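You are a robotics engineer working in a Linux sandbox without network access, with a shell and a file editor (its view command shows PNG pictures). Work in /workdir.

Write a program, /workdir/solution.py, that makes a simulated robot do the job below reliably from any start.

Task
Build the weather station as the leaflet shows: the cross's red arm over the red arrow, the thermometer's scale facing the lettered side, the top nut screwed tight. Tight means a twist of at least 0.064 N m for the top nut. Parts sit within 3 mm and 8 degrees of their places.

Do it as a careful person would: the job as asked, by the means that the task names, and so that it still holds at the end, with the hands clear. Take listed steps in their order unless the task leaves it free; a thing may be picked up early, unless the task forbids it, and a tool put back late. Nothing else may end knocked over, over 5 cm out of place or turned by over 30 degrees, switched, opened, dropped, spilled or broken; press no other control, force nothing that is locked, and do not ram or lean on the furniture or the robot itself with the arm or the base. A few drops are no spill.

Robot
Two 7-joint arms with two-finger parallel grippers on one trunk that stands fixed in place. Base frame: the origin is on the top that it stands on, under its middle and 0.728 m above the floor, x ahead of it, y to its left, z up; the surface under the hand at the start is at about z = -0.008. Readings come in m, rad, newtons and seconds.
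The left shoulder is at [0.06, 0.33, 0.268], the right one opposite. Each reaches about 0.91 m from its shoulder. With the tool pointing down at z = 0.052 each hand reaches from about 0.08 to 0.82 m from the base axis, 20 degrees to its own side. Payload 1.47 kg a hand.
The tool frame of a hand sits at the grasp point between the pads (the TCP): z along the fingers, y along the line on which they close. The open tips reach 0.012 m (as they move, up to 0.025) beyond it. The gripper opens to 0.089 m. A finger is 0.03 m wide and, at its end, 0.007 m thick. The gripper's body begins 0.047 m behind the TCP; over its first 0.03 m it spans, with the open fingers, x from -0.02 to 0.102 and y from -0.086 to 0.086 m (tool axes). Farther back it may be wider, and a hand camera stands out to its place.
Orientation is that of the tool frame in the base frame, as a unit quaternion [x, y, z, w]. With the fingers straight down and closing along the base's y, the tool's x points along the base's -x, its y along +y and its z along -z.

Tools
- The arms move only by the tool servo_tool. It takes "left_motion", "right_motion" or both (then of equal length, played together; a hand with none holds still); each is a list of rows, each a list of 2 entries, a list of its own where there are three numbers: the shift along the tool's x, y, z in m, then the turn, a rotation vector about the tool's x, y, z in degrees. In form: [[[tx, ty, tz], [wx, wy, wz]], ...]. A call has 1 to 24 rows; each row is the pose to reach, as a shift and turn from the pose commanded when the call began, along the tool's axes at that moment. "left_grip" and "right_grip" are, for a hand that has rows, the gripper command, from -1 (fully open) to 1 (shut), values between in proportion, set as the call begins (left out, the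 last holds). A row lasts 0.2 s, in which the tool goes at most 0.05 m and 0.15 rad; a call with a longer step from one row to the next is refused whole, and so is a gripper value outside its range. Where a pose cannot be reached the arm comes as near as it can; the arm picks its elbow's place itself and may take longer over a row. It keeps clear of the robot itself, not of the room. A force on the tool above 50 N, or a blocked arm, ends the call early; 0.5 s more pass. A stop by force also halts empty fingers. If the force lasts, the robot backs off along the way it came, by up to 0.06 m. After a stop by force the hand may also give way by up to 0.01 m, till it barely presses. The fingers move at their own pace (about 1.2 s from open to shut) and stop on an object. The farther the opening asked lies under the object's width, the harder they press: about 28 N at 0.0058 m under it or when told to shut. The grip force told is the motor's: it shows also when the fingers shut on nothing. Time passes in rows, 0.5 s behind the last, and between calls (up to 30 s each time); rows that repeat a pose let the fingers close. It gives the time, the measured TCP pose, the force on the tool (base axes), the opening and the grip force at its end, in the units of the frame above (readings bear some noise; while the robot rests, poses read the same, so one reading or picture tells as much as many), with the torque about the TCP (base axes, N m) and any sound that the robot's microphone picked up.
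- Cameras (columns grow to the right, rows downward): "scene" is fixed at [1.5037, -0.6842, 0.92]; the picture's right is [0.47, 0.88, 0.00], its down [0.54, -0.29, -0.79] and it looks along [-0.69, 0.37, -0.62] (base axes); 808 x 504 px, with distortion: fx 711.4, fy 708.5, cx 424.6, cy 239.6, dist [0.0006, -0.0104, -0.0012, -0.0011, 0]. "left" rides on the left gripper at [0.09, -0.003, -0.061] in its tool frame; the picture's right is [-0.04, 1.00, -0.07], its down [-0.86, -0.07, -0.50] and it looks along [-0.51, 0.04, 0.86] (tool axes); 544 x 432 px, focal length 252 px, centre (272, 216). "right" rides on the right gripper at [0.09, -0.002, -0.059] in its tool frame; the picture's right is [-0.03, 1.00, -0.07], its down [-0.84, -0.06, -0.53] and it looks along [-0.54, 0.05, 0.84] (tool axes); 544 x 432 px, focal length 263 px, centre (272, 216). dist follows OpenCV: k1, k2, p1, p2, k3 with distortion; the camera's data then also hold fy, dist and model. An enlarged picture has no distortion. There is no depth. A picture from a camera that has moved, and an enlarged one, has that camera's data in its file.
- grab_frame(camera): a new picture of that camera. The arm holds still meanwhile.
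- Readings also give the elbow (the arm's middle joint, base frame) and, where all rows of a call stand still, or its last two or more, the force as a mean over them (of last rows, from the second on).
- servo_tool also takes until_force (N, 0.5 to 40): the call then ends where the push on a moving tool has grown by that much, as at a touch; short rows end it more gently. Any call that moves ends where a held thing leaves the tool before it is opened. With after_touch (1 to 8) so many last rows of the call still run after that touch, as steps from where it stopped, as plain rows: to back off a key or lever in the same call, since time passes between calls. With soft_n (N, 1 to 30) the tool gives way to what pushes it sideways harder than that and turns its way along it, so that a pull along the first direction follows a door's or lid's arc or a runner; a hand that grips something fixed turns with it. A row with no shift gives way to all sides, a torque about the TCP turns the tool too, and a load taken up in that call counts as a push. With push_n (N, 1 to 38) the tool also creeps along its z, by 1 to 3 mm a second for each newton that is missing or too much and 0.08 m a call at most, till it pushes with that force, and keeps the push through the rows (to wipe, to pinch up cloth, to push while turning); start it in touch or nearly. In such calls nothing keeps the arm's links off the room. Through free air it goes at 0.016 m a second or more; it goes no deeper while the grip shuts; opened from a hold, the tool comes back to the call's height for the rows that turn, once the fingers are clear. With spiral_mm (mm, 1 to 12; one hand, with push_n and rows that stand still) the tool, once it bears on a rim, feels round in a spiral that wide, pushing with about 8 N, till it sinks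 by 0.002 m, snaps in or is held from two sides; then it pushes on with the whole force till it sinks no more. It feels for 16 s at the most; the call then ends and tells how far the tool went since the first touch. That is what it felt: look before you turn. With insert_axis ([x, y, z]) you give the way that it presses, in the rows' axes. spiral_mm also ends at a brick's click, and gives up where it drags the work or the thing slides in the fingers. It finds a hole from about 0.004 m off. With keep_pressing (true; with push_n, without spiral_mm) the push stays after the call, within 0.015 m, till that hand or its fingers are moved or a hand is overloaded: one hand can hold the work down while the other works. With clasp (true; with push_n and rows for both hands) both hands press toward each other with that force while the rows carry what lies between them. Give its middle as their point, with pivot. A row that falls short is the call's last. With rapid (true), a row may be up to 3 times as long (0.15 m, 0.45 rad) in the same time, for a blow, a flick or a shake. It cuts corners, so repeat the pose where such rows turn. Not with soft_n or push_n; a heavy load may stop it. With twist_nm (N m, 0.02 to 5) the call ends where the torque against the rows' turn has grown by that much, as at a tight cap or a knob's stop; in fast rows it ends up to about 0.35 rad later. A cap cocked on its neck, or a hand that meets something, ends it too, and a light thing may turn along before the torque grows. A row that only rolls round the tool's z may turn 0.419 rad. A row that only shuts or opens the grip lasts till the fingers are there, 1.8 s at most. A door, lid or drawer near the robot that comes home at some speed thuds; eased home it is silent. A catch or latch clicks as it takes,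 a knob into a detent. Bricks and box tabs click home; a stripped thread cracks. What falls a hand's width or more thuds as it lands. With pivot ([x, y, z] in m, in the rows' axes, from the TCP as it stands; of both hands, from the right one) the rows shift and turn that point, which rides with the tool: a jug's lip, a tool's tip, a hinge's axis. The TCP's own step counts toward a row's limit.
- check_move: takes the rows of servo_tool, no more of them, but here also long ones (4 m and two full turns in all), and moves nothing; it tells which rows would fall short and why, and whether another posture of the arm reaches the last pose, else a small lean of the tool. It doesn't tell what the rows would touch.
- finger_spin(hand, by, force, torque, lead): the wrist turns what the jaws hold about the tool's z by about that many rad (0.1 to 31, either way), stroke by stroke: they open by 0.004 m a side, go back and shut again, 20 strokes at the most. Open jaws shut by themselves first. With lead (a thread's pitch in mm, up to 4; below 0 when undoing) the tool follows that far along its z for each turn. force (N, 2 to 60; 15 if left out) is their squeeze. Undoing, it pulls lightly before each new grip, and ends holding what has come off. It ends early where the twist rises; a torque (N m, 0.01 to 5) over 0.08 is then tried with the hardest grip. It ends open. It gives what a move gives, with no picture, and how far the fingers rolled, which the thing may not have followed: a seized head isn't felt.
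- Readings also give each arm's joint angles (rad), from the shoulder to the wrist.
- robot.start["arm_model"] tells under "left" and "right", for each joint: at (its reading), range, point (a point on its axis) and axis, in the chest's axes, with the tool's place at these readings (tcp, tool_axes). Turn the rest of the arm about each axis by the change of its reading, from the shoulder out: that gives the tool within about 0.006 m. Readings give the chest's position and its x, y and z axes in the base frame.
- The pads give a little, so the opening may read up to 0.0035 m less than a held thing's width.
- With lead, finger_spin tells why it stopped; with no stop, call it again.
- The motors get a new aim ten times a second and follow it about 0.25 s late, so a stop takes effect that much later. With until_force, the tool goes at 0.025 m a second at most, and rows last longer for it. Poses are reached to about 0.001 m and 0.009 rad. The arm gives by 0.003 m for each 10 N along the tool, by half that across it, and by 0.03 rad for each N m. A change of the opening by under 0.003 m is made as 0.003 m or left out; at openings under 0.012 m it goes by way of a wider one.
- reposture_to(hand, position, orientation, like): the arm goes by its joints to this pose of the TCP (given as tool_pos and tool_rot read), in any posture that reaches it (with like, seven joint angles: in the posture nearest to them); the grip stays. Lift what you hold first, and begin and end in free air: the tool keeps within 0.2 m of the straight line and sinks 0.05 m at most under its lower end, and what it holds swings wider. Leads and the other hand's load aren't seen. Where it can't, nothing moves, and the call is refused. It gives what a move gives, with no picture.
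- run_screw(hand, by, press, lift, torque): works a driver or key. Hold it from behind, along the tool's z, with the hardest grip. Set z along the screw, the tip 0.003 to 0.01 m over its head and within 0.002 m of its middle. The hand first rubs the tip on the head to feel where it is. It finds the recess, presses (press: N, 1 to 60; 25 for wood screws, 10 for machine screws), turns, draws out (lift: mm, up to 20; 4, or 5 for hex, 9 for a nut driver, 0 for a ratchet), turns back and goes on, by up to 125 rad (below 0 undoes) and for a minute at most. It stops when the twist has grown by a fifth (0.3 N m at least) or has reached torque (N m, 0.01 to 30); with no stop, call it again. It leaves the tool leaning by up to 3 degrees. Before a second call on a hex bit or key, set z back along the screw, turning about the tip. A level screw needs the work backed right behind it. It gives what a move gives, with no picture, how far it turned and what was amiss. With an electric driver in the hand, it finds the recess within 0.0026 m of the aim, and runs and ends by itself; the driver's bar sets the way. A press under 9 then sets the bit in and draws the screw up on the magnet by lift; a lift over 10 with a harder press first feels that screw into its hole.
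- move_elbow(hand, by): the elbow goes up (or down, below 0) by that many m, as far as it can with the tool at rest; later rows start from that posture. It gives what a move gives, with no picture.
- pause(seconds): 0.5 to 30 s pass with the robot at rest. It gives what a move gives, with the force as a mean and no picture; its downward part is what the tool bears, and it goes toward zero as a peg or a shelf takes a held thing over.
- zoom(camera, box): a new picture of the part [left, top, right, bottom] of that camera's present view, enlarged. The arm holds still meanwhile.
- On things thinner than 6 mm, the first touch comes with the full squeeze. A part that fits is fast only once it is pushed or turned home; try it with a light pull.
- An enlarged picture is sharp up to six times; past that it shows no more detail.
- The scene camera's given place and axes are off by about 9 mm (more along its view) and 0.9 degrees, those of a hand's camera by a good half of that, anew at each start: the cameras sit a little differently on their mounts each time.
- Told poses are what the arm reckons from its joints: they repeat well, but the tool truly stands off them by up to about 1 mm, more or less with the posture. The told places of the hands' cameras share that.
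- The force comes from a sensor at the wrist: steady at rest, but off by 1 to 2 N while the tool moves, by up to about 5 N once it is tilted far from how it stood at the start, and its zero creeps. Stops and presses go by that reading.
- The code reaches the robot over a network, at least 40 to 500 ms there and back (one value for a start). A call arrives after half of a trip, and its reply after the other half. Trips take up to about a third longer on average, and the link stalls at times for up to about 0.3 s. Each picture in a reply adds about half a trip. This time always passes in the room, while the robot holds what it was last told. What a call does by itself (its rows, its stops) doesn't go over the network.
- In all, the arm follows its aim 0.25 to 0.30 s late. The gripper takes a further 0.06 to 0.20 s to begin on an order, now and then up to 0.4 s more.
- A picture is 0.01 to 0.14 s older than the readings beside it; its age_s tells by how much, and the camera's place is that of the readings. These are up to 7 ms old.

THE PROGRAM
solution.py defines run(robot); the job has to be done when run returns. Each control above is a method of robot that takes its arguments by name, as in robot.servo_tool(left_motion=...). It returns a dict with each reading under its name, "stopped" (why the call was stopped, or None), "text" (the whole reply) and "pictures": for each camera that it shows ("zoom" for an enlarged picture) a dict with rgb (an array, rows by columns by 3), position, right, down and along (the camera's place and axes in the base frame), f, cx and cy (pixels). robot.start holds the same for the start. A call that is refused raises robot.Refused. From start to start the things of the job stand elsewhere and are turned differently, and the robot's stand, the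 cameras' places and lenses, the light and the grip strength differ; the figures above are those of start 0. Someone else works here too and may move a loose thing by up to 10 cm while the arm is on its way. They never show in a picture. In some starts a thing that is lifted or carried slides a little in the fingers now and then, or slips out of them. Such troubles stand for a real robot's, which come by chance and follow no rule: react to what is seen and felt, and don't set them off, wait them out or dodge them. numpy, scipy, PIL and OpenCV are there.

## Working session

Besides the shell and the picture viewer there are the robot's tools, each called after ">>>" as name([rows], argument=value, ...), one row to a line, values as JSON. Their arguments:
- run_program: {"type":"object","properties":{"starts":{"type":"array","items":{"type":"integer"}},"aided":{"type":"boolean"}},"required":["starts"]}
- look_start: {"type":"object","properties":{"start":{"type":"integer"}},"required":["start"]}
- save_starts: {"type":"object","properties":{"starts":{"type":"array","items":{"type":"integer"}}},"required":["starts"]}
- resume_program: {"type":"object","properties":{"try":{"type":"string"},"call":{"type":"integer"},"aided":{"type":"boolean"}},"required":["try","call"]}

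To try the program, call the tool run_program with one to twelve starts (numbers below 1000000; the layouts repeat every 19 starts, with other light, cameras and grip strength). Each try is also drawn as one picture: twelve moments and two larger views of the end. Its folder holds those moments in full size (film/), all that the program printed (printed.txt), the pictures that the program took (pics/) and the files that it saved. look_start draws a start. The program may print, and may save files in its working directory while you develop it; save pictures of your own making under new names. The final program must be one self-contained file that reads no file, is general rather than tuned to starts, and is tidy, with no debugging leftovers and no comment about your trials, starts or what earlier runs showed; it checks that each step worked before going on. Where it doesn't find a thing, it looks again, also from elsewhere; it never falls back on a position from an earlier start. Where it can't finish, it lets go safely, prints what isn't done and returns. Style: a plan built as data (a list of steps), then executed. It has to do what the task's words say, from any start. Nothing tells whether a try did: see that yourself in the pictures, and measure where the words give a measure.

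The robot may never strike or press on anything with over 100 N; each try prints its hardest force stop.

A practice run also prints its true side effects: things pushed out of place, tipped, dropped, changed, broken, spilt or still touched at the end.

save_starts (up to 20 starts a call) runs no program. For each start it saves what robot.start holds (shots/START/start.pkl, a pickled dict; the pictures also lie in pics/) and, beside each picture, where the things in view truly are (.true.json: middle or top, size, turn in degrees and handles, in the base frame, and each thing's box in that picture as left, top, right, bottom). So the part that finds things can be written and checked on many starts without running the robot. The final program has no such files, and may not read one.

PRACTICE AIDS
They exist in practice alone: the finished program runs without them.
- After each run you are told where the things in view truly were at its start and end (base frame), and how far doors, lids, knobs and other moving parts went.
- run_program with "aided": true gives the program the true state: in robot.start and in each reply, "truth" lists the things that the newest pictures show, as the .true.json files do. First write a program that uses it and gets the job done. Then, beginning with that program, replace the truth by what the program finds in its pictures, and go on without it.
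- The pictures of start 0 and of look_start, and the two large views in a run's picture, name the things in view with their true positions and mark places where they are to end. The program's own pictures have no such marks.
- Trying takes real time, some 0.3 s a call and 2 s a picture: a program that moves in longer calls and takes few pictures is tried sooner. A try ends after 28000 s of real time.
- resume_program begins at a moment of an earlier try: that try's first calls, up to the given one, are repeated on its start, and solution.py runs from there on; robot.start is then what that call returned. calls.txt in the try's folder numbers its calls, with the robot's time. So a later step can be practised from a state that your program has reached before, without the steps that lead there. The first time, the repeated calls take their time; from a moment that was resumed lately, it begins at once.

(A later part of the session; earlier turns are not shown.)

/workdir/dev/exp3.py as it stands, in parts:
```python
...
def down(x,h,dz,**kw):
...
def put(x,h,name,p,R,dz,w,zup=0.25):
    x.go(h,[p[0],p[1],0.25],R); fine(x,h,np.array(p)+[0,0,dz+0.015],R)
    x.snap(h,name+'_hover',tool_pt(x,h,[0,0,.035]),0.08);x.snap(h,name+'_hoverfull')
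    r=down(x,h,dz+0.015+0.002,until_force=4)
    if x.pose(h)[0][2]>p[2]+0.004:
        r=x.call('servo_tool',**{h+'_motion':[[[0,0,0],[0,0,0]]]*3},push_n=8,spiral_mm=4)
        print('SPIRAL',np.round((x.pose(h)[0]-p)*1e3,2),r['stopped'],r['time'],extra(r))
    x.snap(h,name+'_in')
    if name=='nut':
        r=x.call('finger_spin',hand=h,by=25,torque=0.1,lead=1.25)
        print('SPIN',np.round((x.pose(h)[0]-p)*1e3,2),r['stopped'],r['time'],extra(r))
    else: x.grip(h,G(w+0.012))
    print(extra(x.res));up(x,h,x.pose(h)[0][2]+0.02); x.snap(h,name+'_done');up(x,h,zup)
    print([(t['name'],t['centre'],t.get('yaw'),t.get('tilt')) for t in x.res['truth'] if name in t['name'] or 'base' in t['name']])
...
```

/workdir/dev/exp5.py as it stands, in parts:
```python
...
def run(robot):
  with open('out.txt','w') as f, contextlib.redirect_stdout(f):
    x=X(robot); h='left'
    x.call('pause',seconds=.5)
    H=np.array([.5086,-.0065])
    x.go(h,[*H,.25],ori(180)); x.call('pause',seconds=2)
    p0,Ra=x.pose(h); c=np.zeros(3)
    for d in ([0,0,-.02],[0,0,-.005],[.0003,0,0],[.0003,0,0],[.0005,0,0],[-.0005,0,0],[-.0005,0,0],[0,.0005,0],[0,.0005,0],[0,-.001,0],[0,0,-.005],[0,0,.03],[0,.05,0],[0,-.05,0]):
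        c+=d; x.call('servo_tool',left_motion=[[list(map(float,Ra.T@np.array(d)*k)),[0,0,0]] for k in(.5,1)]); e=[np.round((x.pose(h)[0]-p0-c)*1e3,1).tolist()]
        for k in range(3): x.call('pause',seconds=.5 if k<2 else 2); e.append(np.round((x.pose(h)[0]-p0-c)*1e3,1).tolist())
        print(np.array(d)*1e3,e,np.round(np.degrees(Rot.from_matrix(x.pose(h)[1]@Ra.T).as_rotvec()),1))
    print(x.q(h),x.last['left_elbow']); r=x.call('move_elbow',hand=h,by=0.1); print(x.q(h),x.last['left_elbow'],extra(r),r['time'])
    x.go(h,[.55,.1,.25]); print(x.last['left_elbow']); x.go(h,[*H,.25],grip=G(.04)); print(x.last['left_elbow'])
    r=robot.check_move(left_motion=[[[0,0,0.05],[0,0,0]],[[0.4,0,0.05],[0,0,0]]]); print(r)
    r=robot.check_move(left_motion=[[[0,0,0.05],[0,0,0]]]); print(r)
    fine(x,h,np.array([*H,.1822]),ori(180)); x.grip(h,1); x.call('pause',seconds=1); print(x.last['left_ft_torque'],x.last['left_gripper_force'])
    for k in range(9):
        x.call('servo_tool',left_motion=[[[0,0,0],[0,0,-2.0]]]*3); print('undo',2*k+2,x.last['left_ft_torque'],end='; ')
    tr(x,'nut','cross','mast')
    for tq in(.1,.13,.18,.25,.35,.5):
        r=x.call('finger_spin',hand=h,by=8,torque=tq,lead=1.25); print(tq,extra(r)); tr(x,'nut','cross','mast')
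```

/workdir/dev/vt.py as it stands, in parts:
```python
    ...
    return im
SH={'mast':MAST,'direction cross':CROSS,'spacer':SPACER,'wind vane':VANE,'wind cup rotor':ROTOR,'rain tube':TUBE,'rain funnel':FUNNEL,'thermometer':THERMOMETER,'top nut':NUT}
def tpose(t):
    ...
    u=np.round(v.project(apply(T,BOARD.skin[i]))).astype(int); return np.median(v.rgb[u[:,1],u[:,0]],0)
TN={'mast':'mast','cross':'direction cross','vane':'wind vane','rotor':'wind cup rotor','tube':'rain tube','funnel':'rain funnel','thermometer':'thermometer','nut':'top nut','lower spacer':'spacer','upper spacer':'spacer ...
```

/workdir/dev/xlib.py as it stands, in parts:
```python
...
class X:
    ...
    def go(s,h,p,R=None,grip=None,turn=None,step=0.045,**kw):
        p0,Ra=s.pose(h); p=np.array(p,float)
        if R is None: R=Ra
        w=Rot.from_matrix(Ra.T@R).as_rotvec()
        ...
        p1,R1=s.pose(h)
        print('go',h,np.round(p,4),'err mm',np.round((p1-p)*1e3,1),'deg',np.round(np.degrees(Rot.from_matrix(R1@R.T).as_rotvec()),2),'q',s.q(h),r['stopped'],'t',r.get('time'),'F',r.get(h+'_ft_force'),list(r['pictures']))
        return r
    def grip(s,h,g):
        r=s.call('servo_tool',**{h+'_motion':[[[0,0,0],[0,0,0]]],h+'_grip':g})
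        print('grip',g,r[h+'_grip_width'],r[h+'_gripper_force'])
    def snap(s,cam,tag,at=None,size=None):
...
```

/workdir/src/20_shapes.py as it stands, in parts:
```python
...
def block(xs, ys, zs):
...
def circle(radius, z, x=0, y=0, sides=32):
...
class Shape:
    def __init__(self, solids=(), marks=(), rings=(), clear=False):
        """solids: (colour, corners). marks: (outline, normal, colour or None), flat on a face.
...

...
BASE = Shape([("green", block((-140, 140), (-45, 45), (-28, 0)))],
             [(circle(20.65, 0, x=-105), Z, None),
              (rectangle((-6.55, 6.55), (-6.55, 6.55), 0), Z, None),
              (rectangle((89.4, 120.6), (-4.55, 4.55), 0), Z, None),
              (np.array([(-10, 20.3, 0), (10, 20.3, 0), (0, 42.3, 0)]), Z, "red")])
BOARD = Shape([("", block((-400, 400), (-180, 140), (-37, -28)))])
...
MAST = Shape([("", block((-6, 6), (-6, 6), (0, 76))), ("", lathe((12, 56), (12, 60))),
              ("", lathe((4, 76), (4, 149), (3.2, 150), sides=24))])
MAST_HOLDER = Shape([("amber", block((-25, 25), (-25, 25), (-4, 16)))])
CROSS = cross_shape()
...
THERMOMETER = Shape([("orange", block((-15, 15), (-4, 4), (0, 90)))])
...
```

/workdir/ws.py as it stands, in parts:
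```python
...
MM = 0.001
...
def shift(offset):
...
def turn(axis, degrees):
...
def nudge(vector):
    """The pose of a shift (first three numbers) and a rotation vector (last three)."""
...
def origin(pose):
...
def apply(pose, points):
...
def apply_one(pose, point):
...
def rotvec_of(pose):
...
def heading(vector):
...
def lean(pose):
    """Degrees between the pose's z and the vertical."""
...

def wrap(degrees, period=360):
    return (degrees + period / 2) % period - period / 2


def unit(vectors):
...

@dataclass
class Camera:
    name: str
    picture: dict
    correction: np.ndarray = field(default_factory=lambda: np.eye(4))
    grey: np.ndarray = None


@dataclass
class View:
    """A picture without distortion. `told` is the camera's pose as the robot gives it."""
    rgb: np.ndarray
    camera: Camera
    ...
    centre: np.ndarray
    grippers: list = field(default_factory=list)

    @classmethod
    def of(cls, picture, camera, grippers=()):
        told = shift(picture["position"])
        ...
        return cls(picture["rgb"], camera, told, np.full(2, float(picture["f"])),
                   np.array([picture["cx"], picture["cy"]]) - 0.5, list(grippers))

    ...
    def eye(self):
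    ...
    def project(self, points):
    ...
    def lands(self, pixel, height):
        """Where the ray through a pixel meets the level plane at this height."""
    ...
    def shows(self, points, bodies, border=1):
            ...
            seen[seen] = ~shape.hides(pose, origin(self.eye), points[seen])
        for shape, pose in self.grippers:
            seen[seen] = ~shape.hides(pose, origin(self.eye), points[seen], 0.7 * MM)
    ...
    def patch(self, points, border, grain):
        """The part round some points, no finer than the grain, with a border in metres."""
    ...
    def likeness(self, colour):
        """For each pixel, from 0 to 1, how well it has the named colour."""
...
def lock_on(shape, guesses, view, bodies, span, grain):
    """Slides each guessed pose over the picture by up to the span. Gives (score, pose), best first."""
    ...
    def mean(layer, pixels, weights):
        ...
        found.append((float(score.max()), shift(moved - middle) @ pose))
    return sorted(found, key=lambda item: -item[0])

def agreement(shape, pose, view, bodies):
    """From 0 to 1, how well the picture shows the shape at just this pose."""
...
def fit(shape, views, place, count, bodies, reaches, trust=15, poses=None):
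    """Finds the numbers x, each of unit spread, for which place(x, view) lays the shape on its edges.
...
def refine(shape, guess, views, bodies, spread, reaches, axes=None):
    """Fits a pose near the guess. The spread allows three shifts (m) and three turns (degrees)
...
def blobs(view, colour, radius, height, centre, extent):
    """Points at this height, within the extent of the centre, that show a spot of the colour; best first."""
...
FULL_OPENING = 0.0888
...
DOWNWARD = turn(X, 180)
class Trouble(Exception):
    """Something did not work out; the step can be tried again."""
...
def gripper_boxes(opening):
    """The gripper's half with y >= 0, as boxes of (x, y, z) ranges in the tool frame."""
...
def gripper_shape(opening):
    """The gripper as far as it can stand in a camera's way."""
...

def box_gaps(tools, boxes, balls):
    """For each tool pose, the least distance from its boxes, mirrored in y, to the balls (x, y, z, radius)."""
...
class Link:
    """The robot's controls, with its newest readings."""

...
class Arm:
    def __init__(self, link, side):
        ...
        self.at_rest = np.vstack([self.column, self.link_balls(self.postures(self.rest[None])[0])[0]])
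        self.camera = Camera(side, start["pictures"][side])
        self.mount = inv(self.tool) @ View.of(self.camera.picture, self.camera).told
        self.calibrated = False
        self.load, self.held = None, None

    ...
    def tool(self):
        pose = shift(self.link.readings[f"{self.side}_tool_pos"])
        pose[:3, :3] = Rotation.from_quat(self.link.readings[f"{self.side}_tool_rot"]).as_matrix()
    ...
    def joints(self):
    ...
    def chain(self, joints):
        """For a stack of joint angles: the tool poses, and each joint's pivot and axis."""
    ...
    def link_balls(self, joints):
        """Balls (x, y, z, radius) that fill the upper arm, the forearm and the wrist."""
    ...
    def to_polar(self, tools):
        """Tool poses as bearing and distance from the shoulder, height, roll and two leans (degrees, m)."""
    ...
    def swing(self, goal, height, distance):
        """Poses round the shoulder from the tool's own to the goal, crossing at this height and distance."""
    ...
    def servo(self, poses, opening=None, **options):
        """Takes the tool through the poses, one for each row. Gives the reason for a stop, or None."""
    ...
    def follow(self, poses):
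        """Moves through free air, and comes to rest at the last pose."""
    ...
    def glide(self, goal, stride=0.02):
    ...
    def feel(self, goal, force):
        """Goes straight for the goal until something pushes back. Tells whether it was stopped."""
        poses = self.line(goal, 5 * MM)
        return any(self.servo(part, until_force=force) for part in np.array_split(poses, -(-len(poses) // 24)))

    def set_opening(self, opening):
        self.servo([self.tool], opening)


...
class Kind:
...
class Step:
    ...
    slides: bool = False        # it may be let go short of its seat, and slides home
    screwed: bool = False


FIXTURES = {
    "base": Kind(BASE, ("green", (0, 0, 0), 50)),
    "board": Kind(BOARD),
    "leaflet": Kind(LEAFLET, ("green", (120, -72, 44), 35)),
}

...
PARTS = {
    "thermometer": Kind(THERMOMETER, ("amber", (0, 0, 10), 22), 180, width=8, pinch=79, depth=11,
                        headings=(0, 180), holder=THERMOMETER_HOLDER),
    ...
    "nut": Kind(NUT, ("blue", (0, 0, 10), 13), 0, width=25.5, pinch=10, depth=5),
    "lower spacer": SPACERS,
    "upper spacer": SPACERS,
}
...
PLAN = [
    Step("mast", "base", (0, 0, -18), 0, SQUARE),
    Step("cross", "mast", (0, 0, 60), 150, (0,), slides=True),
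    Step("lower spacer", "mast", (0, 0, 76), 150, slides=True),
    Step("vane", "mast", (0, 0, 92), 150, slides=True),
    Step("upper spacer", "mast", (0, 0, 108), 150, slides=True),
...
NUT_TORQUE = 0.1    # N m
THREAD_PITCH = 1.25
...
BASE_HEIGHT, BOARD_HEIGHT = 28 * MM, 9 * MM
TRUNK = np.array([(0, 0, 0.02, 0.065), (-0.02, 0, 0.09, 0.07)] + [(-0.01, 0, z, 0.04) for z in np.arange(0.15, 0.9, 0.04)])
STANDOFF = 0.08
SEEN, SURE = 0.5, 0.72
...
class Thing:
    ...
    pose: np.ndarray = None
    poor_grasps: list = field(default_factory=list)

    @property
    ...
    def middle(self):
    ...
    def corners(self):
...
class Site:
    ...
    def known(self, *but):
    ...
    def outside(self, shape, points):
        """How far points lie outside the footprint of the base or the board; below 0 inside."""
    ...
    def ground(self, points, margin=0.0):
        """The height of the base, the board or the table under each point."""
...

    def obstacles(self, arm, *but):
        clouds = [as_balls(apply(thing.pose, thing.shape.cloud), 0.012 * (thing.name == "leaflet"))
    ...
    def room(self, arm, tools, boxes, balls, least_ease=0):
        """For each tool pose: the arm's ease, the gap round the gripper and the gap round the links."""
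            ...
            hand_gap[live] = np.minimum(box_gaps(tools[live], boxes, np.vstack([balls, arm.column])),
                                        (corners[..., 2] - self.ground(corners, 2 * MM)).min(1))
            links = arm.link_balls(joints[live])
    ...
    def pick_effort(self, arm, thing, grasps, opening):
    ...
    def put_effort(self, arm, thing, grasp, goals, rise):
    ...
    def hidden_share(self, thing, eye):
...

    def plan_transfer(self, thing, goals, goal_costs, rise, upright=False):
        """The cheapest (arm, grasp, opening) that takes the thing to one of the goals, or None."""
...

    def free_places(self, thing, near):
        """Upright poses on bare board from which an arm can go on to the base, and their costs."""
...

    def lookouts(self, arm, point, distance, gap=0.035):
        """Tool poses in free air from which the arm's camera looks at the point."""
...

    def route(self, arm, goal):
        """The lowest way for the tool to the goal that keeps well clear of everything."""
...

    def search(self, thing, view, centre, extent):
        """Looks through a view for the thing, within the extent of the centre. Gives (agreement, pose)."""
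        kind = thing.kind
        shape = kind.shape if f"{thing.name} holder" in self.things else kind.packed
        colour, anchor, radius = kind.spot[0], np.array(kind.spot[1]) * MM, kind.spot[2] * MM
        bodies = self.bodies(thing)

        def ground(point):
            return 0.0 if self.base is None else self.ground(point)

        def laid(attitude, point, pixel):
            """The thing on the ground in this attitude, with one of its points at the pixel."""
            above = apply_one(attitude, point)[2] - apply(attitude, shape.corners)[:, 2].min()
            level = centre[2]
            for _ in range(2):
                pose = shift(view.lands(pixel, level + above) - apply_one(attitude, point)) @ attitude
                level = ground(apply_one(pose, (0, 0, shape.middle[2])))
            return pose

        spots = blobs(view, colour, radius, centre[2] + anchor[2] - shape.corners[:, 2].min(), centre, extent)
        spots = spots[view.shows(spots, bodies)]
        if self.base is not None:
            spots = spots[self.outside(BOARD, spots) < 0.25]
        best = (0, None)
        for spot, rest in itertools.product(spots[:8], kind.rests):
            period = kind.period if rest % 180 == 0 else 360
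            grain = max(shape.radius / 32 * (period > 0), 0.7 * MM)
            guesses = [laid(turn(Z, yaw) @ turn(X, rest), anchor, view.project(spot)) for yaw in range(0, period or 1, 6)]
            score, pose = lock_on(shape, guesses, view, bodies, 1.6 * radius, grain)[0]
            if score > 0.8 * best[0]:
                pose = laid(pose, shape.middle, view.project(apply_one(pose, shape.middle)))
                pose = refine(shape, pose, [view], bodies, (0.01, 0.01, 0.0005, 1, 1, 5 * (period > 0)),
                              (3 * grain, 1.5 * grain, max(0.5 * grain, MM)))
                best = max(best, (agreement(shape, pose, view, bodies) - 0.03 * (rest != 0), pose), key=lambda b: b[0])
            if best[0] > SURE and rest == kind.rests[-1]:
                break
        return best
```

View /workdir/dev/v.png

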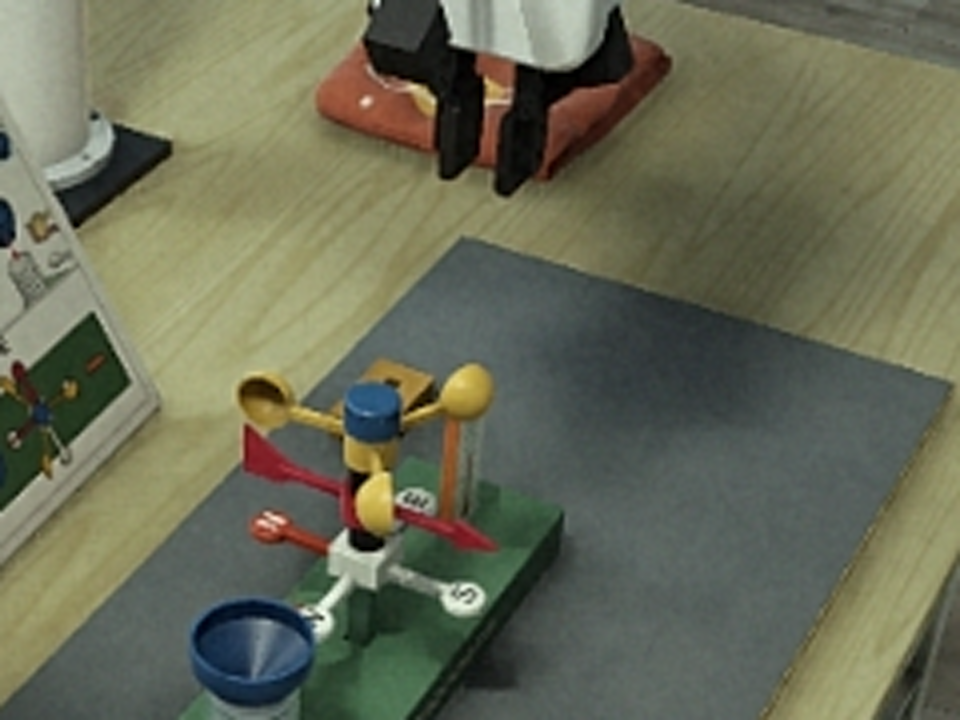

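```bash
cd /workdir && python3 - <<'E'
import re
def sub(path,a,b):
    s=open(path).read(); assert s.count(a)==1,(path,a,s.count(a)); open(path,'w').write(s.replace(a,b))
# limbs as occluders
sub('src/30_vision.py','''    grippers: list = field(default_factory=list)

    @classmethod
    def of(cls, picture, camera, grippers=()):''','''    limbs: list = field(default_factory=list)

    @classmethod
    def of(cls, picture, camera, limbs=()):''')
sub('src/30_vision.py','list(grippers))','list(limbs))')
sub('src/30_vision.py','in self.grippers:','in self.limbs:')
sub('src/40_arm.py','''def box_gaps(''','''@dataclass
class Balls:
    """The links of an arm as far as they stand in a camera's way."""
    balls: np.ndarray

    def hides(self, pose, eye, points, swell):
        rays, centres = points - eye, apply(pose, self.balls[:, :3]) - eye
        share = np.clip(rays @ centres.T / (rays ** 2).sum(1, keepdims=True), 0, 1)
        return (norm(share[..., None] * rays[:, None] - centres, axis=2) < self.balls[:, 3] + swell).any(1)


def box_gaps(''')
sub('src/40_arm.py','''        self.calibrated = False
''','''        self.base = None
''')
sub('src/20_shapes.py','''sides=24))])
MAST_HOLDER''','''sides=24))], [(circle(3.2, 150, sides=24), Z, None)])
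MAST_HOLDER''')
sub('src/60_site.py','''    poor_grasps: list = field(default_factory=list)
''','''    fitted: bool = False
    poor_grasps: list = field(default_factory=list)
''')
sub('src/60_site.py','''    def obstacles(self, arm, *but):''','''    def floor(self, points):
        """The height that a hand keeps above: that of the ground, plus the tallest thing not yet found."""
        missing = [np.ptp(thing.shape.corners[:, 2]) for thing in self.things.values() if thing.pose is None]
        return self.ground(points, 2 * MM) + max(missing, default=0)

    def rebase(self, base):
        """Moves all beliefs along with the base to its better known pose. Gives that move."""
        move = base @ inv(self.base)
        for thing in self.known():
            thing.pose = move @ thing.pose
        return move

    def obstacles(self, arm, *but):''')
sub('src/60_site.py','self.ground(corners, 2 * MM)).min(1))','self.floor(corners)).min(1))')
s=open('src/60_site.py').read()
a=s.index('    def search(')
s=s[:a]+'''    def search(self, thing, view, centre, extent):
        """Looks through a view for the thing, within the extent of the centre.
        Gives (agreement, pose) for each likely place, best first."""
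        kind = thing.kind
        shape = kind.shape if f"{thing.name} holder" in self.things else kind.packed
        colour, anchor, radius = kind.spot[0], np.array(kind.spot[1]) * MM, kind.spot[2] * MM
        bodies = self.bodies(thing)

        def laid(attitude, point, pixel):
            """The thing on the ground in this attitude, with one of its points at the pixel."""
            above = apply_one(attitude, point)[2] - apply(attitude, shape.corners)[:, 2].min()
            level = centre[2]
            for _ in range(2):
                pose = shift(view.lands(pixel, level + above) - apply_one(attitude, point)) @ attitude
                level = level if self.base is None else self.ground(apply_one(pose, (0, 0, shape.middle[2])))
            return pose

        def examine(spot, rest):
            period = kind.period if rest % 180 == 0 else 360
            grain = max(shape.radius / 32 * (period > 0), 0.7 * MM)
            guesses = [laid(turn(Z, yaw) @ turn(X, rest), anchor, view.project(spot)) for yaw in range(0, period or 1, 6)]
            score, pose = lock_on(shape, guesses, view, bodies, 1.6 * radius, grain)[0]
            if score < 0.8 * SEEN:
                return 0, pose
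            pose = laid(pose, shape.middle, view.project(apply_one(pose, shape.middle)))
            pose = refine(shape, pose, [view], bodies, (0.01, 0.01, 0.0005, 1, 1, 5 * (period > 0)),
                          (3 * grain, 1.5 * grain, max(0.5 * grain, MM)))
            return agreement(shape, pose, view, bodies) - 0.03 * (rest != 0), pose

        spots = blobs(view, colour, radius, centre[2] + anchor[2] - shape.corners[:, 2].min(), centre, extent)
        spots = spots[view.shows(spots, bodies)]
        if self.base is not None:
            spots = spots[self.outside(BOARD, spots) < 0.25]
        found = []
        for spot in spots[:8]:
            found.append(max((examine(spot, rest) for rest in kind.rests), key=by_score))
            if found[-1][0] > SURE and not shape.clear:
                break
        return sorted((item for item in found if item[0] > SEEN), key=by_score, reverse=True)


'''
open('src/60_site.py','w').write(s)
sub('src/30_vision.py','''@dataclass
class Camera:''','''def by_score(item):
    return item[0]


@dataclass
class Camera:''')
sub('src/30_vision.py','key=lambda item: -item[0])','key=by_score, reverse=True)')
E
cat > src/70_eyes.py <<'E'
# ---------------------------------------------------------------------------
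# The eyes: taking pictures, and correcting beliefs by them.
# ---------------------------------------------------------------------------

FINE = (3 * MM, 1.5 * MM, 0.8 * MM, 0.6 * MM)


class Eyes:
    def __init__(self, link, site):
        self.link, self.site = link, site
        self.scene = Camera("scene", link.readings["pictures"]["scene"])

    def outlook(self, camera):
        """The camera's whole view as it stands now, but with no new picture."""
        view = View.of(camera.picture, camera)
        for arm in self.site.arms:
            view.limbs.append((gripper_shape(round(arm.opening, 3)), arm.tool))
            if arm.camera is camera:
                view.told = arm.tool @ arm.mount
            else:
                view.limbs.append((Balls(arm.link_balls(arm.joints[None])[0]), np.eye(4)))
        return view

    def zoom(self, whole, low, high):
        box = np.round(np.clip([low, high], 0, whole.size)).astype(int).ravel().tolist()
        picture = self.link.call("zoom", camera=whole.camera.name, box=box)["pictures"]["zoom"]
        return View.of(picture, whole.camera, whole.limbs)

    def look(self, camera, points, border):
        """A new picture of some points, with a border in metres."""
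        whole = self.outlook(camera)
        pixels, margin = whole.project(points), border / whole.grain(points.mean(0))
        low, high = np.clip([pixels.min(0) - margin, pixels.max(0) + margin], 0, whole.size)
        size = whole.size * np.clip(((high - low) / whole.size).max(), 1 / 6, 1)
        low = np.clip((low + high - size) / 2, 0, whole.size - size)
        return self.zoom(whole, low, low + size)

    def panorama(self, camera, tiles):
        """A new picture of the camera's whole view, put together from tiles x tiles enlarged ones."""
        whole = self.outlook(camera)
        wide = replace(whole, rgb=np.zeros((*whole.size[::-1] * tiles, 3), np.uint8),
                       focal=whole.focal * tiles, centre=(whole.centre + 0.5) * tiles - 0.5)
        for cell in np.ndindex(tiles, tiles):
            low = whole.size * cell / tiles
            tile = self.zoom(whole, low - whole.size / 130, low + whole.size * (1 / tiles + 1 / 130))
            scale = wide.focal / tile.focal
            cv2.warpAffine(tile.rgb, np.column_stack([np.diag(scale), wide.centre - scale * tile.centre]),
                           tuple(wide.size), wide.rgb, cv2.INTER_LINEAR, cv2.BORDER_TRANSPARENT)
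            wide.told = tile.told
        return wide

    def calibrate(self, views, shape, camera_spread, base_spread):
        """Corrects the views' camera by the base, which is level. Gives the base's pose.
        The spreads are a shift (m) and a turn (degrees) each."""
        base, bodies = self.site.base, self.site.bodies(self.site.things["base"])
        spread = np.repeat([camera_spread[0], np.radians(camera_spread[1]), base_spread[0], 0, np.radians(base_spread[1])],
                           (3, 3, 3, 2, 1))
        poses = []
        for view in views:
            score, pose = lock_on(BASE, list(base @ turn(Z, np.arange(-3, 4))), view, bodies, 0.04, 2 * MM)[0]
            if score < 0.3:
                raise Trouble(f"the {view.camera.name} camera does not show the base")
            poses.append(refine(shape, pose, [view], bodies, (0.01, 0.01, 0.01, 1, 1, 1), (8 * MM, 4 * MM, 2 * MM)))

        def place(x, view):
            return view.eye @ inv(view.told @ nudge(x[:6] * spread[:6])) @ base @ nudge(x[6:] * spread[6:])

        x = fit(shape, views, place, 12, bodies, (2 * MM, 2 * MM, 1.5 * MM, MM), 100, poses) * spread
        camera, base = views[0].camera, base @ nudge(x[6:])
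        camera.correction = nudge(x[:6])
        samples = []
        for view in views:
            points = apply(base, BOARD.skin[BOARD.normal[:, 2] > 0.9])
            u, v = np.round(view.project(points[view.shows(points, [(BASE, base)])])).astype(int).T
            samples.append(view.rgb[v, u])
        camera.grey = np.median(np.vstack(samples), axis=0)
        return base

    def track(self, thing, guess, views, span):
        """Follows a thing that lies within the span of the guess in the last view. Gives (agreement, pose)."""
        shape, view, bodies = thing.shape, views[-1], self.site.bodies(thing)
        about = shift(apply_one(guess, shape.middle))
        turning = thing.kind.period > 0 or 10 < lean(guess) < 170
        guesses = about @ turn(Z, np.arange(-12, 13, 4) if turning else [0]) @ inv(about) @ guess
        pose = lock_on(shape, list(guesses), view, bodies, span, max(shape.radius / 60, 0.6 * MM))[0][1]
        found = []
        for tilt, handicap in ((0.3, 0), (6, 0.02)):
            fitted = refine(shape, pose, [view], bodies, (0.01, 0.01, 0.006, tilt, tilt, 5 * turning), FINE[:2])
            fitted = refine(shape, fitted, views, bodies, (0.005, 0.005, 0.005, tilt, tilt, 3 * turning), FINE)
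            found.append((agreement(shape, fitted, view, bodies) - handicap, fitted))
        return max(found, key=by_score)

    def track_load(self, arm, views):
        """Finds how the arm's load sits between the pads. Gives (agreement, pose in the tool's frame)."""
        shape, view = arm.load.shape, views[0]
        tool = view.told @ inv(arm.mount)
        guess = tool @ arm.held
        axes = tool @ shift(apply_one(arm.held, Z * arm.load.kind.pinch * MM))
        slides = np.array(list(itertools.product(np.arange(-15, 7, 3) * MM, range(-20, 21, 4))))
        guesses = shift(np.outer(slides[:, 0], Z)) @ axes @ turn(Y, slides[:, 1]) @ inv(axes) @ guess
        slid = [pose for _, pose in lock_on(shape, list(guesses), view, [], 0.012, 0.6 * MM)[:3]]
        found = []
        for pose, handicap in [(guess, 0)] + [(pose, 0.03) for pose in slid]:
            pose = refine(shape, pose, views, [], (0.002, 0.001, 0.002, 1, 2, 2), FINE, axes)
            found.append((agreement(shape, pose, view, []) - handicap, inv(tool) @ pose))
        return max(found, key=by_score)

    def track_socket(self, thing, views):
        """Corrects the pose of the base, or of a thing that stands in it with a little play."""
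        tilt = 0.1 if thing.name == "base" else 1.5
        spread = (0.001, 0.001, 0.0004, tilt, tilt, 2 * tilt * (thing.kind.period > 0))
        return refine(thing.shape, thing.pose, views, self.site.bodies(thing), spread, (5 * MM, *FINE), thing.pose)

    def scale_side(self, thermometer, view):
        """1 if the thermometer's scale is on its -y as believed, -1 if on its +y, 0 if the view doesn't tell."""
        facing = unit(apply_one(inv(thermometer.pose), origin(view.eye)) - THERMOMETER.middle)[1]
        face = apply(thermometer.pose, block(range(-8, 9, 2), [4 * np.sign(facing)], range(35, 76, 4)) * MM)
        face = face[view.shows(face, self.site.bodies(thermometer))]
        if abs(facing) < 0.25 or len(face) < 40:
            return 0
        u, v = np.round(view.project(face)).astype(int).T
        plain = view.likeness("orange")[v, u].mean()
        return int(np.sign(facing)) * (int(plain > 0.6) - int(plain < 0.25))


E
cat > src/80_builder.py <<'E'
# ---------------------------------------------------------------------------
# The builder: carries out the plan, and checks each step.
# ---------------------------------------------------------------------------

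ATTEMPTS = 8
PLACE_TOLERANCE, TURN_TOLERANCE = 2.5 * MM, 7


class Builder:
    def __init__(self, robot):
        self.link = Link(robot)
        self.arms = [Arm(self.link, side) for side in ("left", "right")]
        self.site = Site(self.arms)
        self.eyes = Eyes(self.link, self.site)
        self.things = self.site.things

    # Moving about.

    def travel(self, arm, goal):
        arm.follow(self.site.route(arm, goal))

    def park(self, arm):
        if norm(origin(arm.tool) - origin(arm.rest)) > 0.02:
            self.travel(arm, arm.rest)

    def employ(self, arm):
        """Gives the site to this arm, whose camera is calibrated on the base the first time."""
        for other in self.arms:
            if other is not arm:
                self.park(other)
        if arm.base is None:
            views = []
            for tool in self.site.varied_lookouts(arm, origin(self.site.base), 4):
                self.travel(arm, tool)
                views.append(self.eyes.look(arm.camera, self.things["base"].corners, 0.03))
            arm.base = self.eyes.calibrate(views, BASE, (0.005, 0.5), (0.02, 2))
        scene = self.eyes.outlook(self.eyes.scene)
        scene.camera.correction = inv(scene.told) @ self.site.rebase(arm.base) @ scene.eye

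    def nearest_arm(self, point):
        return min(self.arms, key=lambda arm: norm(arm.shoulder - point))

    # Finding things.

    def note(self, thing, pose):
        thing.pose = pose
        name = f"{thing.name} holder"
        if thing.kind.holder and name not in self.things:
            self.things[name] = Thing(name, Kind(thing.kind.holder), pose, fitted=True)

    def survey(self):
        for arm in self.arms:
            arm.glide(shift(Z * max(0.34 - origin(arm.tool)[2], 0)) @ arm.tool)
        for arm in self.arms:
            arm.follow(arm.swing(arm.rest, 0, 1))
        view = self.eyes.panorama(self.eyes.scene, 3)
        found = self.site.search(self.things["base"], view, np.array([0.45, 0, 0]), 0.7)
        if not found:
            raise Trouble("the base is not in sight")
        self.things["base"].pose = self.things["board"].pose = upright(found[0][1])
        self.site.rebase(self.eyes.calibrate([view], BASE + BOARD, (0.009, 0.9), (0.02, 2)))
        centre = origin(self.site.base) - BASE_HEIGHT * Z
        for thing in list(self.things.values()):
            if thing.pose is None and not thing.shape.clear:
                found = self.site.search(thing, view, centre, 0.65)
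                if found and found[0][0] > SURE:
                    self.note(thing, found[0][1])
        for thing in list(self.things.values()):
            if thing.pose is None:
                self.find(thing, centre, [view])

    def sweep(self, near):
        """New views of the site: from the scene camera with the arms away, then from the hands."""
        for arm in self.arms:
            self.park(arm)
        yield self.eyes.panorama(self.eyes.scene, 3)
        spots = apply(self.site.base, block((-0.3, 0, 0.3), (-0.08, 0.14), [-BASE_HEIGHT]))
        for spot in [near, *sorted(spots, key=lambda spot: norm(spot - near))]:
            arm = self.nearest_arm(spot)
            self.employ(arm)
            for tool in self.site.varied_lookouts(arm, spot, 2):
                self.travel(arm, tool)
                yield self.eyes.panorama(arm.camera, 2)

    def find(self, thing, near, views=()):
        """Seeks a thing in the given views and then in new ones, until a close look bears it out."""
        thing.pose = None
        centre = origin(self.site.base) - BASE_HEIGHT * Z
        for view in itertools.chain(views, self.sweep(near)):
            for _, pose in self.site.search(thing, view, centre, 0.65)[:3]:
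                relative = inv(view.eye) @ pose
                arm = self.nearest_arm(origin(pose))
                self.employ(arm)
                score, pose = self.visit(arm, thing, view.eye @ relative)
                if score > SEEN:
                    return self.note(thing, pose)
        raise Trouble(f"the {thing.name} is nowhere to be seen")

    def visit(self, arm, thing, guess):
        """Takes a close look at a thing with a hand's camera. Gives (agreement, pose)."""
        self.travel(arm, self.site.best_lookout(arm, replace(thing, pose=guess)))
        view = self.eyes.look(arm.camera, apply(guess, thing.shape.corners), 0.03)
        return self.eyes.track(thing, guess, [view], 0.02)

    def find_scale(self, thermometer):
        """Turns the belief about the thermometer so that its scale is on its -y."""
        side = self.eyes.scale_side(thermometer, self.eyes.look(self.eyes.scene, thermometer.corners, 0.02))
        if not side:
            arm = self.nearest_arm(thermometer.middle)
            self.employ(arm)
            for tool in self.site.varied_lookouts(arm, thermometer.middle, 4):
                self.travel(arm, tool)
                if side := self.eyes.scale_side(thermometer, self.eyes.look(arm.camera, thermometer.corners, 0.02)):
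                    break
            else:
                raise Trouble("the thermometer's scale is not to be made out")
        thermometer.pose = thermometer.pose @ turn(Z, 90 - 90 * side)

    # Taking things up and setting them down.

    def sight(self, arm, thing, views, span):
        """Adds a close view of a loose thing to the views and corrects its pose; seeks it if it has gone."""
        views.append(self.eyes.look(arm.camera, thing.corners, span + 0.005))
        score, pose = self.eyes.track(thing, thing.pose, views, span)
        if score < SEEN:
            self.find(thing, thing.middle, [self.eyes.panorama(arm.camera, 1)])
            raise Trouble(f"the {thing.name} was not where it had been")
        thing.pose = pose

    def pick(self, thing, goals, goal_costs, rise, upright_grasp=False):
        """Takes a thing up in a way that serves one of the goals. Gives the arm, or None if there is no way."""
        plan = self.site.plan_transfer(thing, goals, goal_costs, rise, upright_grasp)
        if plan is None:
            return None
        arm, grasp, opening = plan
        self.employ(arm)
        arm.set_opening(opening)
        self.travel(arm, thing.pose @ grasp @ shift(-STANDOFF * Z))
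        views = []
        for span, back in ((0.02, 0.035), (0.004, 0.012)):
            self.sight(arm, thing, views, span)
            if not np.isfinite(self.site.pick_effort(arm, thing, grasp[None], opening)[0]):
                raise Trouble(f"the {thing.name} has to be taken another way")
            arm.approach(thing.pose @ grasp @ shift(-max(back, (thing.kind.depth + 12) * MM) * Z))
        thing.poor_grasps.append(arm.tool)
        arm.approach(thing.pose @ grasp)
        arm.set_opening((thing.kind.width - thing.kind.squeeze) * MM)
        if not arm.grips(thing.kind.width * MM):
            arm.set_opening(opening)
            raise Trouble(f"the jaws did not close on the {thing.name}")
        thing.poor_grasps.pop()
        arm.load, arm.held = thing, inv(grasp)
        arm.glide(shift(self.site.way_out(thing) * Z) @ arm.tool, 0.008)
        return arm

    def release(self, arm, rise):
        """Lets go of the load and draws the hand up."""
        thing, arm.load = arm.load, None
        thing.pose = arm.tool @ arm.held
        arm.set_opening((thing.kind.width + 12) * MM)
        arm.glide(shift(rise * Z) @ arm.tool, 0.012)

    def set_down(self, arm, goals, goal_costs):
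        thing, grasp = arm.load, inv(arm.held)
        tool = goals[np.argmin(goal_costs + self.site.put_effort(arm, thing, grasp, goals, 0.05))] @ grasp
        self.travel(arm, shift(0.05 * Z) @ tool)
        arm.feel(shift(-5 * MM * Z) @ tool, 3)
        self.release(arm, 0.05)

    def fetch(self, step):
        """Gets the step's part into a hand that can fit it, by way of other places if need be."""
        thing = self.things[step.part]
        if thing.name == "thermometer":
            self.find_scale(thing)
        for _ in range(3):
            seats, lifts, costs = self.site.ways_in(step)
            if arm := self.pick(thing, shift(np.outer(lifts, Z)) @ seats, costs, step.way + HOVER, step.screwed):
                return arm
            places = self.site.free_places(thing, origin(self.site.base))
            if not (arm := self.pick(thing, *places, 0.05)):
                break
            self.set_down(arm, *places)
        raise Trouble(f"no arm can bring the {thing.name} to its place")

    # Fitting things.

    def choose_way_in(self, arm, step):
        """The seat, and the height above it to let go at, that suit the present grasp best."""
        seats, lifts, costs = self.site.ways_in(step)
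        goals = shift(np.outer(lifts, Z)) @ seats
        costs = costs + self.site.put_effort(arm, arm.load, inv(arm.held), goals, step.way + HOVER)
        costs += 0.004 * abs(arm.to_polar(goals @ inv(arm.held))[:, 3] - arm.to_polar(arm.tool)[3])
        if not np.isfinite(costs.min()):
            self.set_down(arm, arm.load.pose[None], 0)
            raise Trouble(f"the {step.part} has to be taken anew")
        return seats[costs.argmin()], lifts[costs.argmin()]

    def aim(self, arm, step):
        """Holds the part beside its socket and measures both. Gives its seat and where to let go."""
        thing, socket = arm.load, self.things[step.onto]
        seat, lift = self.choose_way_in(arm, step)
        self.travel(arm, shift((step.way + HOVER) * Z) @ seat @ inv(arm.held) @ shift(0.02 * Y))
        mouth = apply_one(seat, step.way * Z)
        views = [self.eyes.look(arm.camera, apply(arm.tool @ arm.held, thing.shape.corners), 0.012),
                 self.eyes.look(arm.camera, np.array([mouth, origin(seat), origin(arm.tool @ arm.held)]), 0.03)]
        score, held = self.eyes.track_load(arm, views)
        slide = norm(apply(held, thing.shape.corners) - apply(arm.held, thing.shape.corners), axis=1).max()
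        arm.held = held
        if slide > 6 * MM:
            raise Trouble(f"the {thing.name} has moved in the fingers")
        source, thing.pose = thing.pose, arm.tool @ arm.held
        move = self.eyes.track_socket(socket, views[1:]) @ inv(socket.pose)
        thing.pose = source
        return move @ seat @ turn(Z, -heading(move[:3, 0])), lift

    def insert(self, arm, step):
        seat, lift = self.aim(arm, step)
        axis = seat[:3, 2]

        def height():
            return origin(inv(seat) @ arm.tool @ arm.held)[2]

        for above in (HOVER - 0.005, 0.012, 0.004):
            arm.glide(shift((step.way + above) * axis) @ seat @ inv(arm.held), 0.01)
        end = step.way - 1.3 * MM if step.screwed else lift
        for attempt in range(3):
            if attempt:
                arm.servo([arm.tool] * 3, push_n=8, spiral_mm=4, insert_axis=(-axis @ arm.tool[:3, :3]).tolist())
            if height() > end + 1.5 * MM:
                arm.feel(shift((end - height() - 3 * MM * (lift == 0)) * axis) @ arm.tool, 4)
            if height() <= end + 1.5 * MM:
                break
        else:
            raise Trouble(f"the {step.part} did not go home")
        if step.screwed:
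            self.screw_tight(arm)
        self.release(arm, step.way + HOVER - height())
        return seat

    def screw_tight(self, arm):
        for _ in range(6):
            reply = self.link.call("finger_spin", hand=arm.side, by=25, torque=NUT_TORQUE, lead=THREAD_PITCH)
            if "torque asked for" in (reply["stopped"] or ""):
                return
        raise Trouble("the nut did not come tight")

    def check(self, arm, step, seat):
        """Looks whether the part sits where it should."""
        thing = self.things[step.part]
        thing.pose = seat
        self.sight(arm, thing, [], 0.005)
        off = inv(seat) @ thing.pose
        turned = abs(heading(off[:3, 0])) if len(step.turns) == 1 else 0
        if norm(origin(off)) > PLACE_TOLERANCE or max(lean(off), turned) > TURN_TOLERANCE:
            raise Trouble(f"the {thing.name} does not sit in its place")
        thing.fitted = True

    def carry_out(self, step):
        arm = next((arm for arm in self.arms if arm.load), None) or self.fetch(step)
        self.check(arm, step, self.insert(arm, step))

    def recover(self):
        """Draws the hands clear after a trouble, and notes what they have lost."""
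        for arm in self.arms:
            lost = arm.load if arm.load and not arm.grips(arm.load.kind.width * MM) else None
            if origin(arm.tool)[2] < 0.22:
                arm.glide(shift(Z * min(0.1, 0.24 - origin(arm.tool)[2])) @ arm.tool, 0.01)
            if lost:
                arm.load = None
                self.find(lost, origin(arm.tool) * (1, 1, 0))

    def persist(self, task, *arguments):
        for attempt in range(ATTEMPTS):
            try:
                if attempt:
                    self.recover()
                task(*arguments)
                return True
            except Trouble as trouble:
                print(f"Trouble: {trouble}")
        return False

    def build(self):
        if self.persist(self.survey):
            for step in PLAN:
                if not self.persist(self.carry_out, step):
                    break
                print(f"The {step.part} is in its place.")
            for arm in self.arms:
                self.park(arm)


def run(robot):
    Builder(robot).build()
E
python3 - <<'E'
def sub(path,a,b):
    s=open(path).read(); assert s.count(a)==1,(path,a,s.count(a)); open(path,'w').write(s.replace(a,b))
sub('src/10_geometry.py','''def wrap(''','''def upright(pose):
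    """The level pose with the same origin and heading."""
    return shift(origin(pose)) @ turn(Z, heading(pose[:3, 0]))


def wrap(''')
sub('src/40_arm.py','''    def set_opening(self, opening):
        self.servo([self.tool], opening)
''','''    def approach(self, goal):
        """Goes gently to a goal among things, where nothing should be in the way."""
        if self.feel(goal, 5):
            raise Trouble(f"the {self.side} hand met something")

    def set_opening(self, opening):
        self.servo([self.tool], opening)

    def grips(self, width):
        return abs(self.opening - width + MM) < 3 * MM and self.link.readings[f"{self.side}_gripper_force"] > 4
''')
sub('src/50_plan.py','''    screwed: bool = False

''','''    screwed: bool = False

    @property
    def way(self):
        """The metres from the entry to the seat."""
        return (self.entry - self.seat[2]) * MM

''')
sub('src/60_site.py','STANDOFF = 0.08','STANDOFF, HOVER = 0.08, 0.03')
sub('src/60_site.py','''    def free_places(''','''    def ways_in(self, step):
        """The poses in which the step's part may end, the heights above them to let go at, and the costs."""
        socket = self.things[step.onto].pose
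        turns, lifts = np.array(list(itertools.product(step.turns, (0, 4, 8, 11) if step.slides else (0,)))).T
        seats = socket @ shift(np.multiply(step.seat, MM)) @ turn(Z, turns + heading(self.base[:3, 0]) - heading(socket[:3, 0]))
        return seats, lifts * MM, 0.1 * lifts

    def free_places(''')
s=open('src/60_site.py').read()
a=s.index('    def lookouts('); b=s.index('    def route(')
s=s[:a]+'''    def lookouts(self, arm, point, distance):
        """Tool poses in free air from which the arm's camera looks at the point, from this far or farther."""
        direction, pitch, bank = np.array(list(itertools.product(range(0, 360, 30), (0, -20, 20), (0, -15, 15)))).T
        for farther in (0, 0.06, 0.12, 0.2, 0.3):
            tools = (shift(point) @ turn(Z, direction) @ DOWNWARD @ turn(Y, pitch) @ turn(X, bank)
                     @ shift(-apply_one(arm.mount, (distance + farther) * unit(np.array([0, -0.15, 1])))))
            ease, hand_gap, link_gap = self.room(arm, tools, gripper_boxes(FULL_OPENING), self.obstacles(arm), 2)
            tools = tools[(ease >= 2) & (np.minimum(hand_gap, link_gap) >= 0.035)]
            if len(tools) >= 8:
                return tools
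        raise Trouble(f"the {arm.side} arm has no place to look from")

    def varied_lookouts(self, arm, point, count):
        """Some lookouts that differ as much as they can, in the order of the wrist's roll."""
        tools = self.lookouts(arm, point, 0.28)
        apart = cdist(*[tools[:, :3, :3].reshape(-1, 9)] * 2)
        chosen = [apart.sum(1).argmin()]
        while len(chosen) < count:
            chosen.append(apart[chosen].min(0).argmax())
        return sorted(tools[chosen], key=lambda tool: arm.to_polar(tool)[3])

    def best_lookout(self, arm, thing):
        tools = self.lookouts(arm, thing.middle, 0.2 + thing.shape.radius)
        polar = arm.to_polar(tools)
        costs = 0.01 * norm(polar[:, 4:], axis=1) + 0.002 * abs(polar[:, 3] - arm.to_polar(arm.tool)[3])
        return tools[np.argmin(costs + [4 * self.hidden_share(thing, tool @ arm.mount) for tool in tools])]

'''+s[b:]
open('src/60_site.py','w').write(s)
E
cat > dev/rec.py <<'E'
"""dev wrapper: logs and records a run of ws.py"""
import sys,io,os,time,pickle,traceback,contextlib,importlib.util,shutil,copy
import numpy as np, cv2
from numpy.linalg import inv,norm
TN={'mast':'mast','cross':'direction cross','vane':'wind vane','rotor':'wind cup rotor','tube':'rain tube','funnel':'rain funnel','thermometer':'thermometer','nut':'top nut','lower spacer':'spacer','upper spacer':'spacer','leaflet':'leaflet','base':'weather station base'}
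def load_ws(path):
    spec=importlib.util.spec_from_file_location('ws',path); m=importlib.util.module_from_spec(spec); sys.modules['ws']=m; spec.loader.exec_module(m); return m
def pack(r):
    r=dict(r); r['pictures']={k:{**p,'rgb':cv2.imencode('.png',p['rgb'],[cv2.IMWRITE_PNG_COMPRESSION,1])[1]} for k,p in r.get('pictures',{}).items()}; return r
def unpack(r):
    r=dict(r); r['pictures']={k:{**p,'rgb':cv2.imdecode(p['rgb'],1)} for k,p in r.get('pictures',{}).items()}; return r
class Tap:
    def __init__(s,robot):
        s.robot=robot; s.start=robot.start; s.Refused=robot.Refused; s.n=0; os.makedirs('rec',exist_ok=True)
        s.buf=[('start',{},pack(robot.start))]; s.k=0
    def flush(s):
        pickle.dump(s.buf,open(f'rec_{s.k:03d}.pkl','wb')); s.k+=1; s.buf=[]
    def __getattr__(s,name):
        def f(**kw):
            s.n+=1
            try: r=getattr(s.robot,name)(**kw)
            except s.Refused as e:
                s.buf.append((name,kw,str(e))); raise
            s.buf.append((name,kw,pack(r)))
            if len(s.buf)>=80: s.flush()
            return r
        return f
class End(BaseException): pass
def records(d):
    import glob
    return [x for f in sorted(glob.glob(d+'/rec_*.pkl')) for x in pickle.load(open(f,'rb'))]
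class Replay:
    class Refused(Exception): pass
    def __init__(s,d,stop=None):
        s.R=records(d); s.start=unpack(s.R[0][2]); s.n=0; s.stop=stop or len(s.R)-1
    def __getattr__(s,name):
        def f(**kw):
            if s.n>=s.stop: raise End()
            s.n+=1; nm,k,r=s.R[s.n]
            if nm!=name: print('DIVERGED',s.n,nm,name); raise End()
            if isinstance(r,str): raise s.Refused(r)
            return unpack(r)
        return f
def instrument(ws,robot,cases=None):
    S=dict(b=None,t0=time.process_time(),truth={})
    def P(*a): print(f'[{robot.n:4d} t{S["b"].link.readings["time"]:.0f} c{time.process_time()-S["t0"]:.0f}]',*a,flush=True)
    def mm(v): return '('+' '.join(f'{x*1e3:.1f}' for x in v)+')'
    def dg(T): return '('+' '.join(f'{x:.1f}' for x in np.degrees(ws.rotvec_of(T)))+')'
    def err(thing,pose):
        c=ws.apply_one(pose,thing.shape.middle); T=[t for t in S['b'].link.readings.get('truth',[]) if t['name']==TN.get(thing.name)]
        if not T: return ''
        t=min(T,key=lambda t:norm(c-t['centre'])); tc=np.array(t['centre'])
        if thing.name=='rotor': tc=tc-.013*ws.turn(ws.Z,t['yaw'])[:3,0]; c=ws.apply_one(pose,(0,0,.014))
        return f'ERR{mm(c-tc)} yaw{ws.wrap(ws.heading(pose[:3,0])-t["yaw"],thing.kind.period or .01):.0f} tilt{ws.lean(pose):.0f}/{t["tilt"]}'
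    def hook(cls,name,after,before=None):
        if not hasattr(cls,name): return
        o=getattr(cls,name)
        def f(self,*a,**k):
            if before: before(self,*a,**k)
            r=o(self,*a,**k)
            if after: after(r,self,*a,**k)
            return r
        setattr(cls,name,f)
    def call(r,self,control,**k):
        if r.get('stopped') or control=='finger_spin' or 'sound' in r.get('text',''):
            h='left' if 'left_motion' in k or k.get('hand')=='left' else 'right'
            P('  ',control,{a:b for a,b in k.items() if a in('until_force','push_n')},(r['stopped'] or '').split(';')[0][-75:],r.get(h+'_tool_pos'),r.get(h+'_ft_force'),[l[-70:] for l in r['text'].split('\n') if 'since the first' in l or 'rolled' in l or 'sound' in l or 'heard' in l])
    hook(ws.Link,'call',call)
    hook(ws.Builder,'__init__',lambda r,self,*a:S.update(b=self))
    hook(ws.Site,'search',lambda r,self,th,v,*a,**k:P('search',th.name,v.camera.name,[f'{s:.2f} {mm(ws.origin(p))} l{ws.lean(p):.0f}' for s,p in r[:3]]))
    hook(ws.Eyes,'calibrate',lambda r,self,v,*a:P('calib',v[0].camera.name,mm(ws.origin(v[0].camera.correction)),dg(v[0].camera.correction),v[0].camera.grey,mm(ws.origin(r)),err(self.site.things['base'],r)))
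    hook(ws.Eyes,'track',lambda r,self,th,g,v,*a,**k:P('track',th.name,f'{r[0]:.2f}',mm(ws.origin(r[1])-ws.origin(g)),dg(r[1]@inv(g)),err(th,r[1])))
    hook(ws.Eyes,'track_load',lambda r,self,arm,*a:P('load',arm.load.name,f'{r[0]:.2f}',mm(ws.origin(r[1])-ws.origin(arm.held)),dg(r[1]@inv(arm.held)),err(arm.load,arm.tool@r[1]),'w',arm.opening,self.link.readings[arm.side+'_gripper_force']))
    hook(ws.Eyes,'track_socket',lambda r,self,th,*a:P('socket',th.name,mm(ws.origin(r)-ws.origin(th.pose)),dg(r@inv(th.pose)),err(th,r)))
    hook(ws.Eyes,'track_seated',lambda r,self,th,seat,*a:P('seated',th.name,f'{r[0]:.2f}',mm(ws.origin(r[1])-ws.origin(seat)),dg(r[1]@inv(seat)),err(th,r[1])))
    hook(ws.Eyes,'scale_side',lambda r,self,*a:P('scale',r))
    hook(ws.Site,'plan_transfer',lambda r,self,th,*a,**k:P('plan',th.name,r and (r[0].side,r[0].to_polar(th.pose@r[1]).round(2).tolist(),round(r[2],3))))
    def snap(self,step):
        P('=== step',step.part)
        if isinstance(robot,Tap):
            st=dict(things={n:dict(t.__dict__,kind=None) for n,t in self.things.items()},cams={c.name:(c.correction,c.grey) for c in [self.eyes.scene]+[a.camera for a in self.arms]},
              arms={a.side:(a.base,a.load and a.load.name,a.held) for a in self.arms},readings={k:v for k,v in self.link.readings.items() if k!='pictures'},start=pack(S['start']))
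            pickle.dump(st,open(f'state_{robot.n+S.get("n0",0):04d}.pkl','wb'))
    hook(ws.Builder,'carry_out',None,snap)
    S['P']=P; S['hook']=hook
    return S
def restore(ws,S,robot,path):
    st=pickle.load(open(path,'rb')); now=robot.start; robot.start=S['start']=unpack(st['start']); S['n0']=int(path[-8:-4])
    b=ws.Builder(robot); b.link.readings.update(st['readings'])
    for n,d in st['things'].items():
        if n not in b.things: b.note(b.things[n[:-7]],d['pose'])
    for n,d in st['things'].items(): b.things[n].__dict__.update({k:v for k,v in d.items() if k!='kind'})
    for c in [b.eyes.scene]+[a.camera for a in b.arms]: c.correction,c.grey=st['cams'][c.name]
    for a in b.arms: a.base,l,a.held=st['arms'][a.side]; a.load=l and b.things[l]
    b.survey=lambda:None
    ws.PLAN[:]=[s for s in ws.PLAN if not b.things[s.part].fitted]
    return b
def run(robot,state=None,patch=None):
    shutil.copy('/workdir/ws.py','ws_used.py'); ws=load_ws('ws_used.py'); tap=Tap(robot)
    with open('out.txt','w') as f, contextlib.redirect_stdout(f):
        S=instrument(ws,tap); S['start']=robot.start
        if patch: patch(ws,S)
        try:
            if state: restore(ws,S,tap,state).build()
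            else: ws.run(tap)
        except End: pass
        except Exception: traceback.print_exc(file=f)
        finally: tap.flush()
    L=open('out.txt').read().split('\n')
    print(sum('in its place.' in l for l in L),'placed;',sum('Trouble' in l for l in L),'troubles;',L[-2][:150])
E
cat > solution.py <<'E'
import sys; sys.path.insert(0,'/workdir/dev')
import rec
def run(robot): rec.run(robot)
E
bash dev/build.sh && python3 -c "import ws" && python3 -m pyflakes ws.py 2>&1 | head
```

```text
python3.13: No module named pyflakes
```

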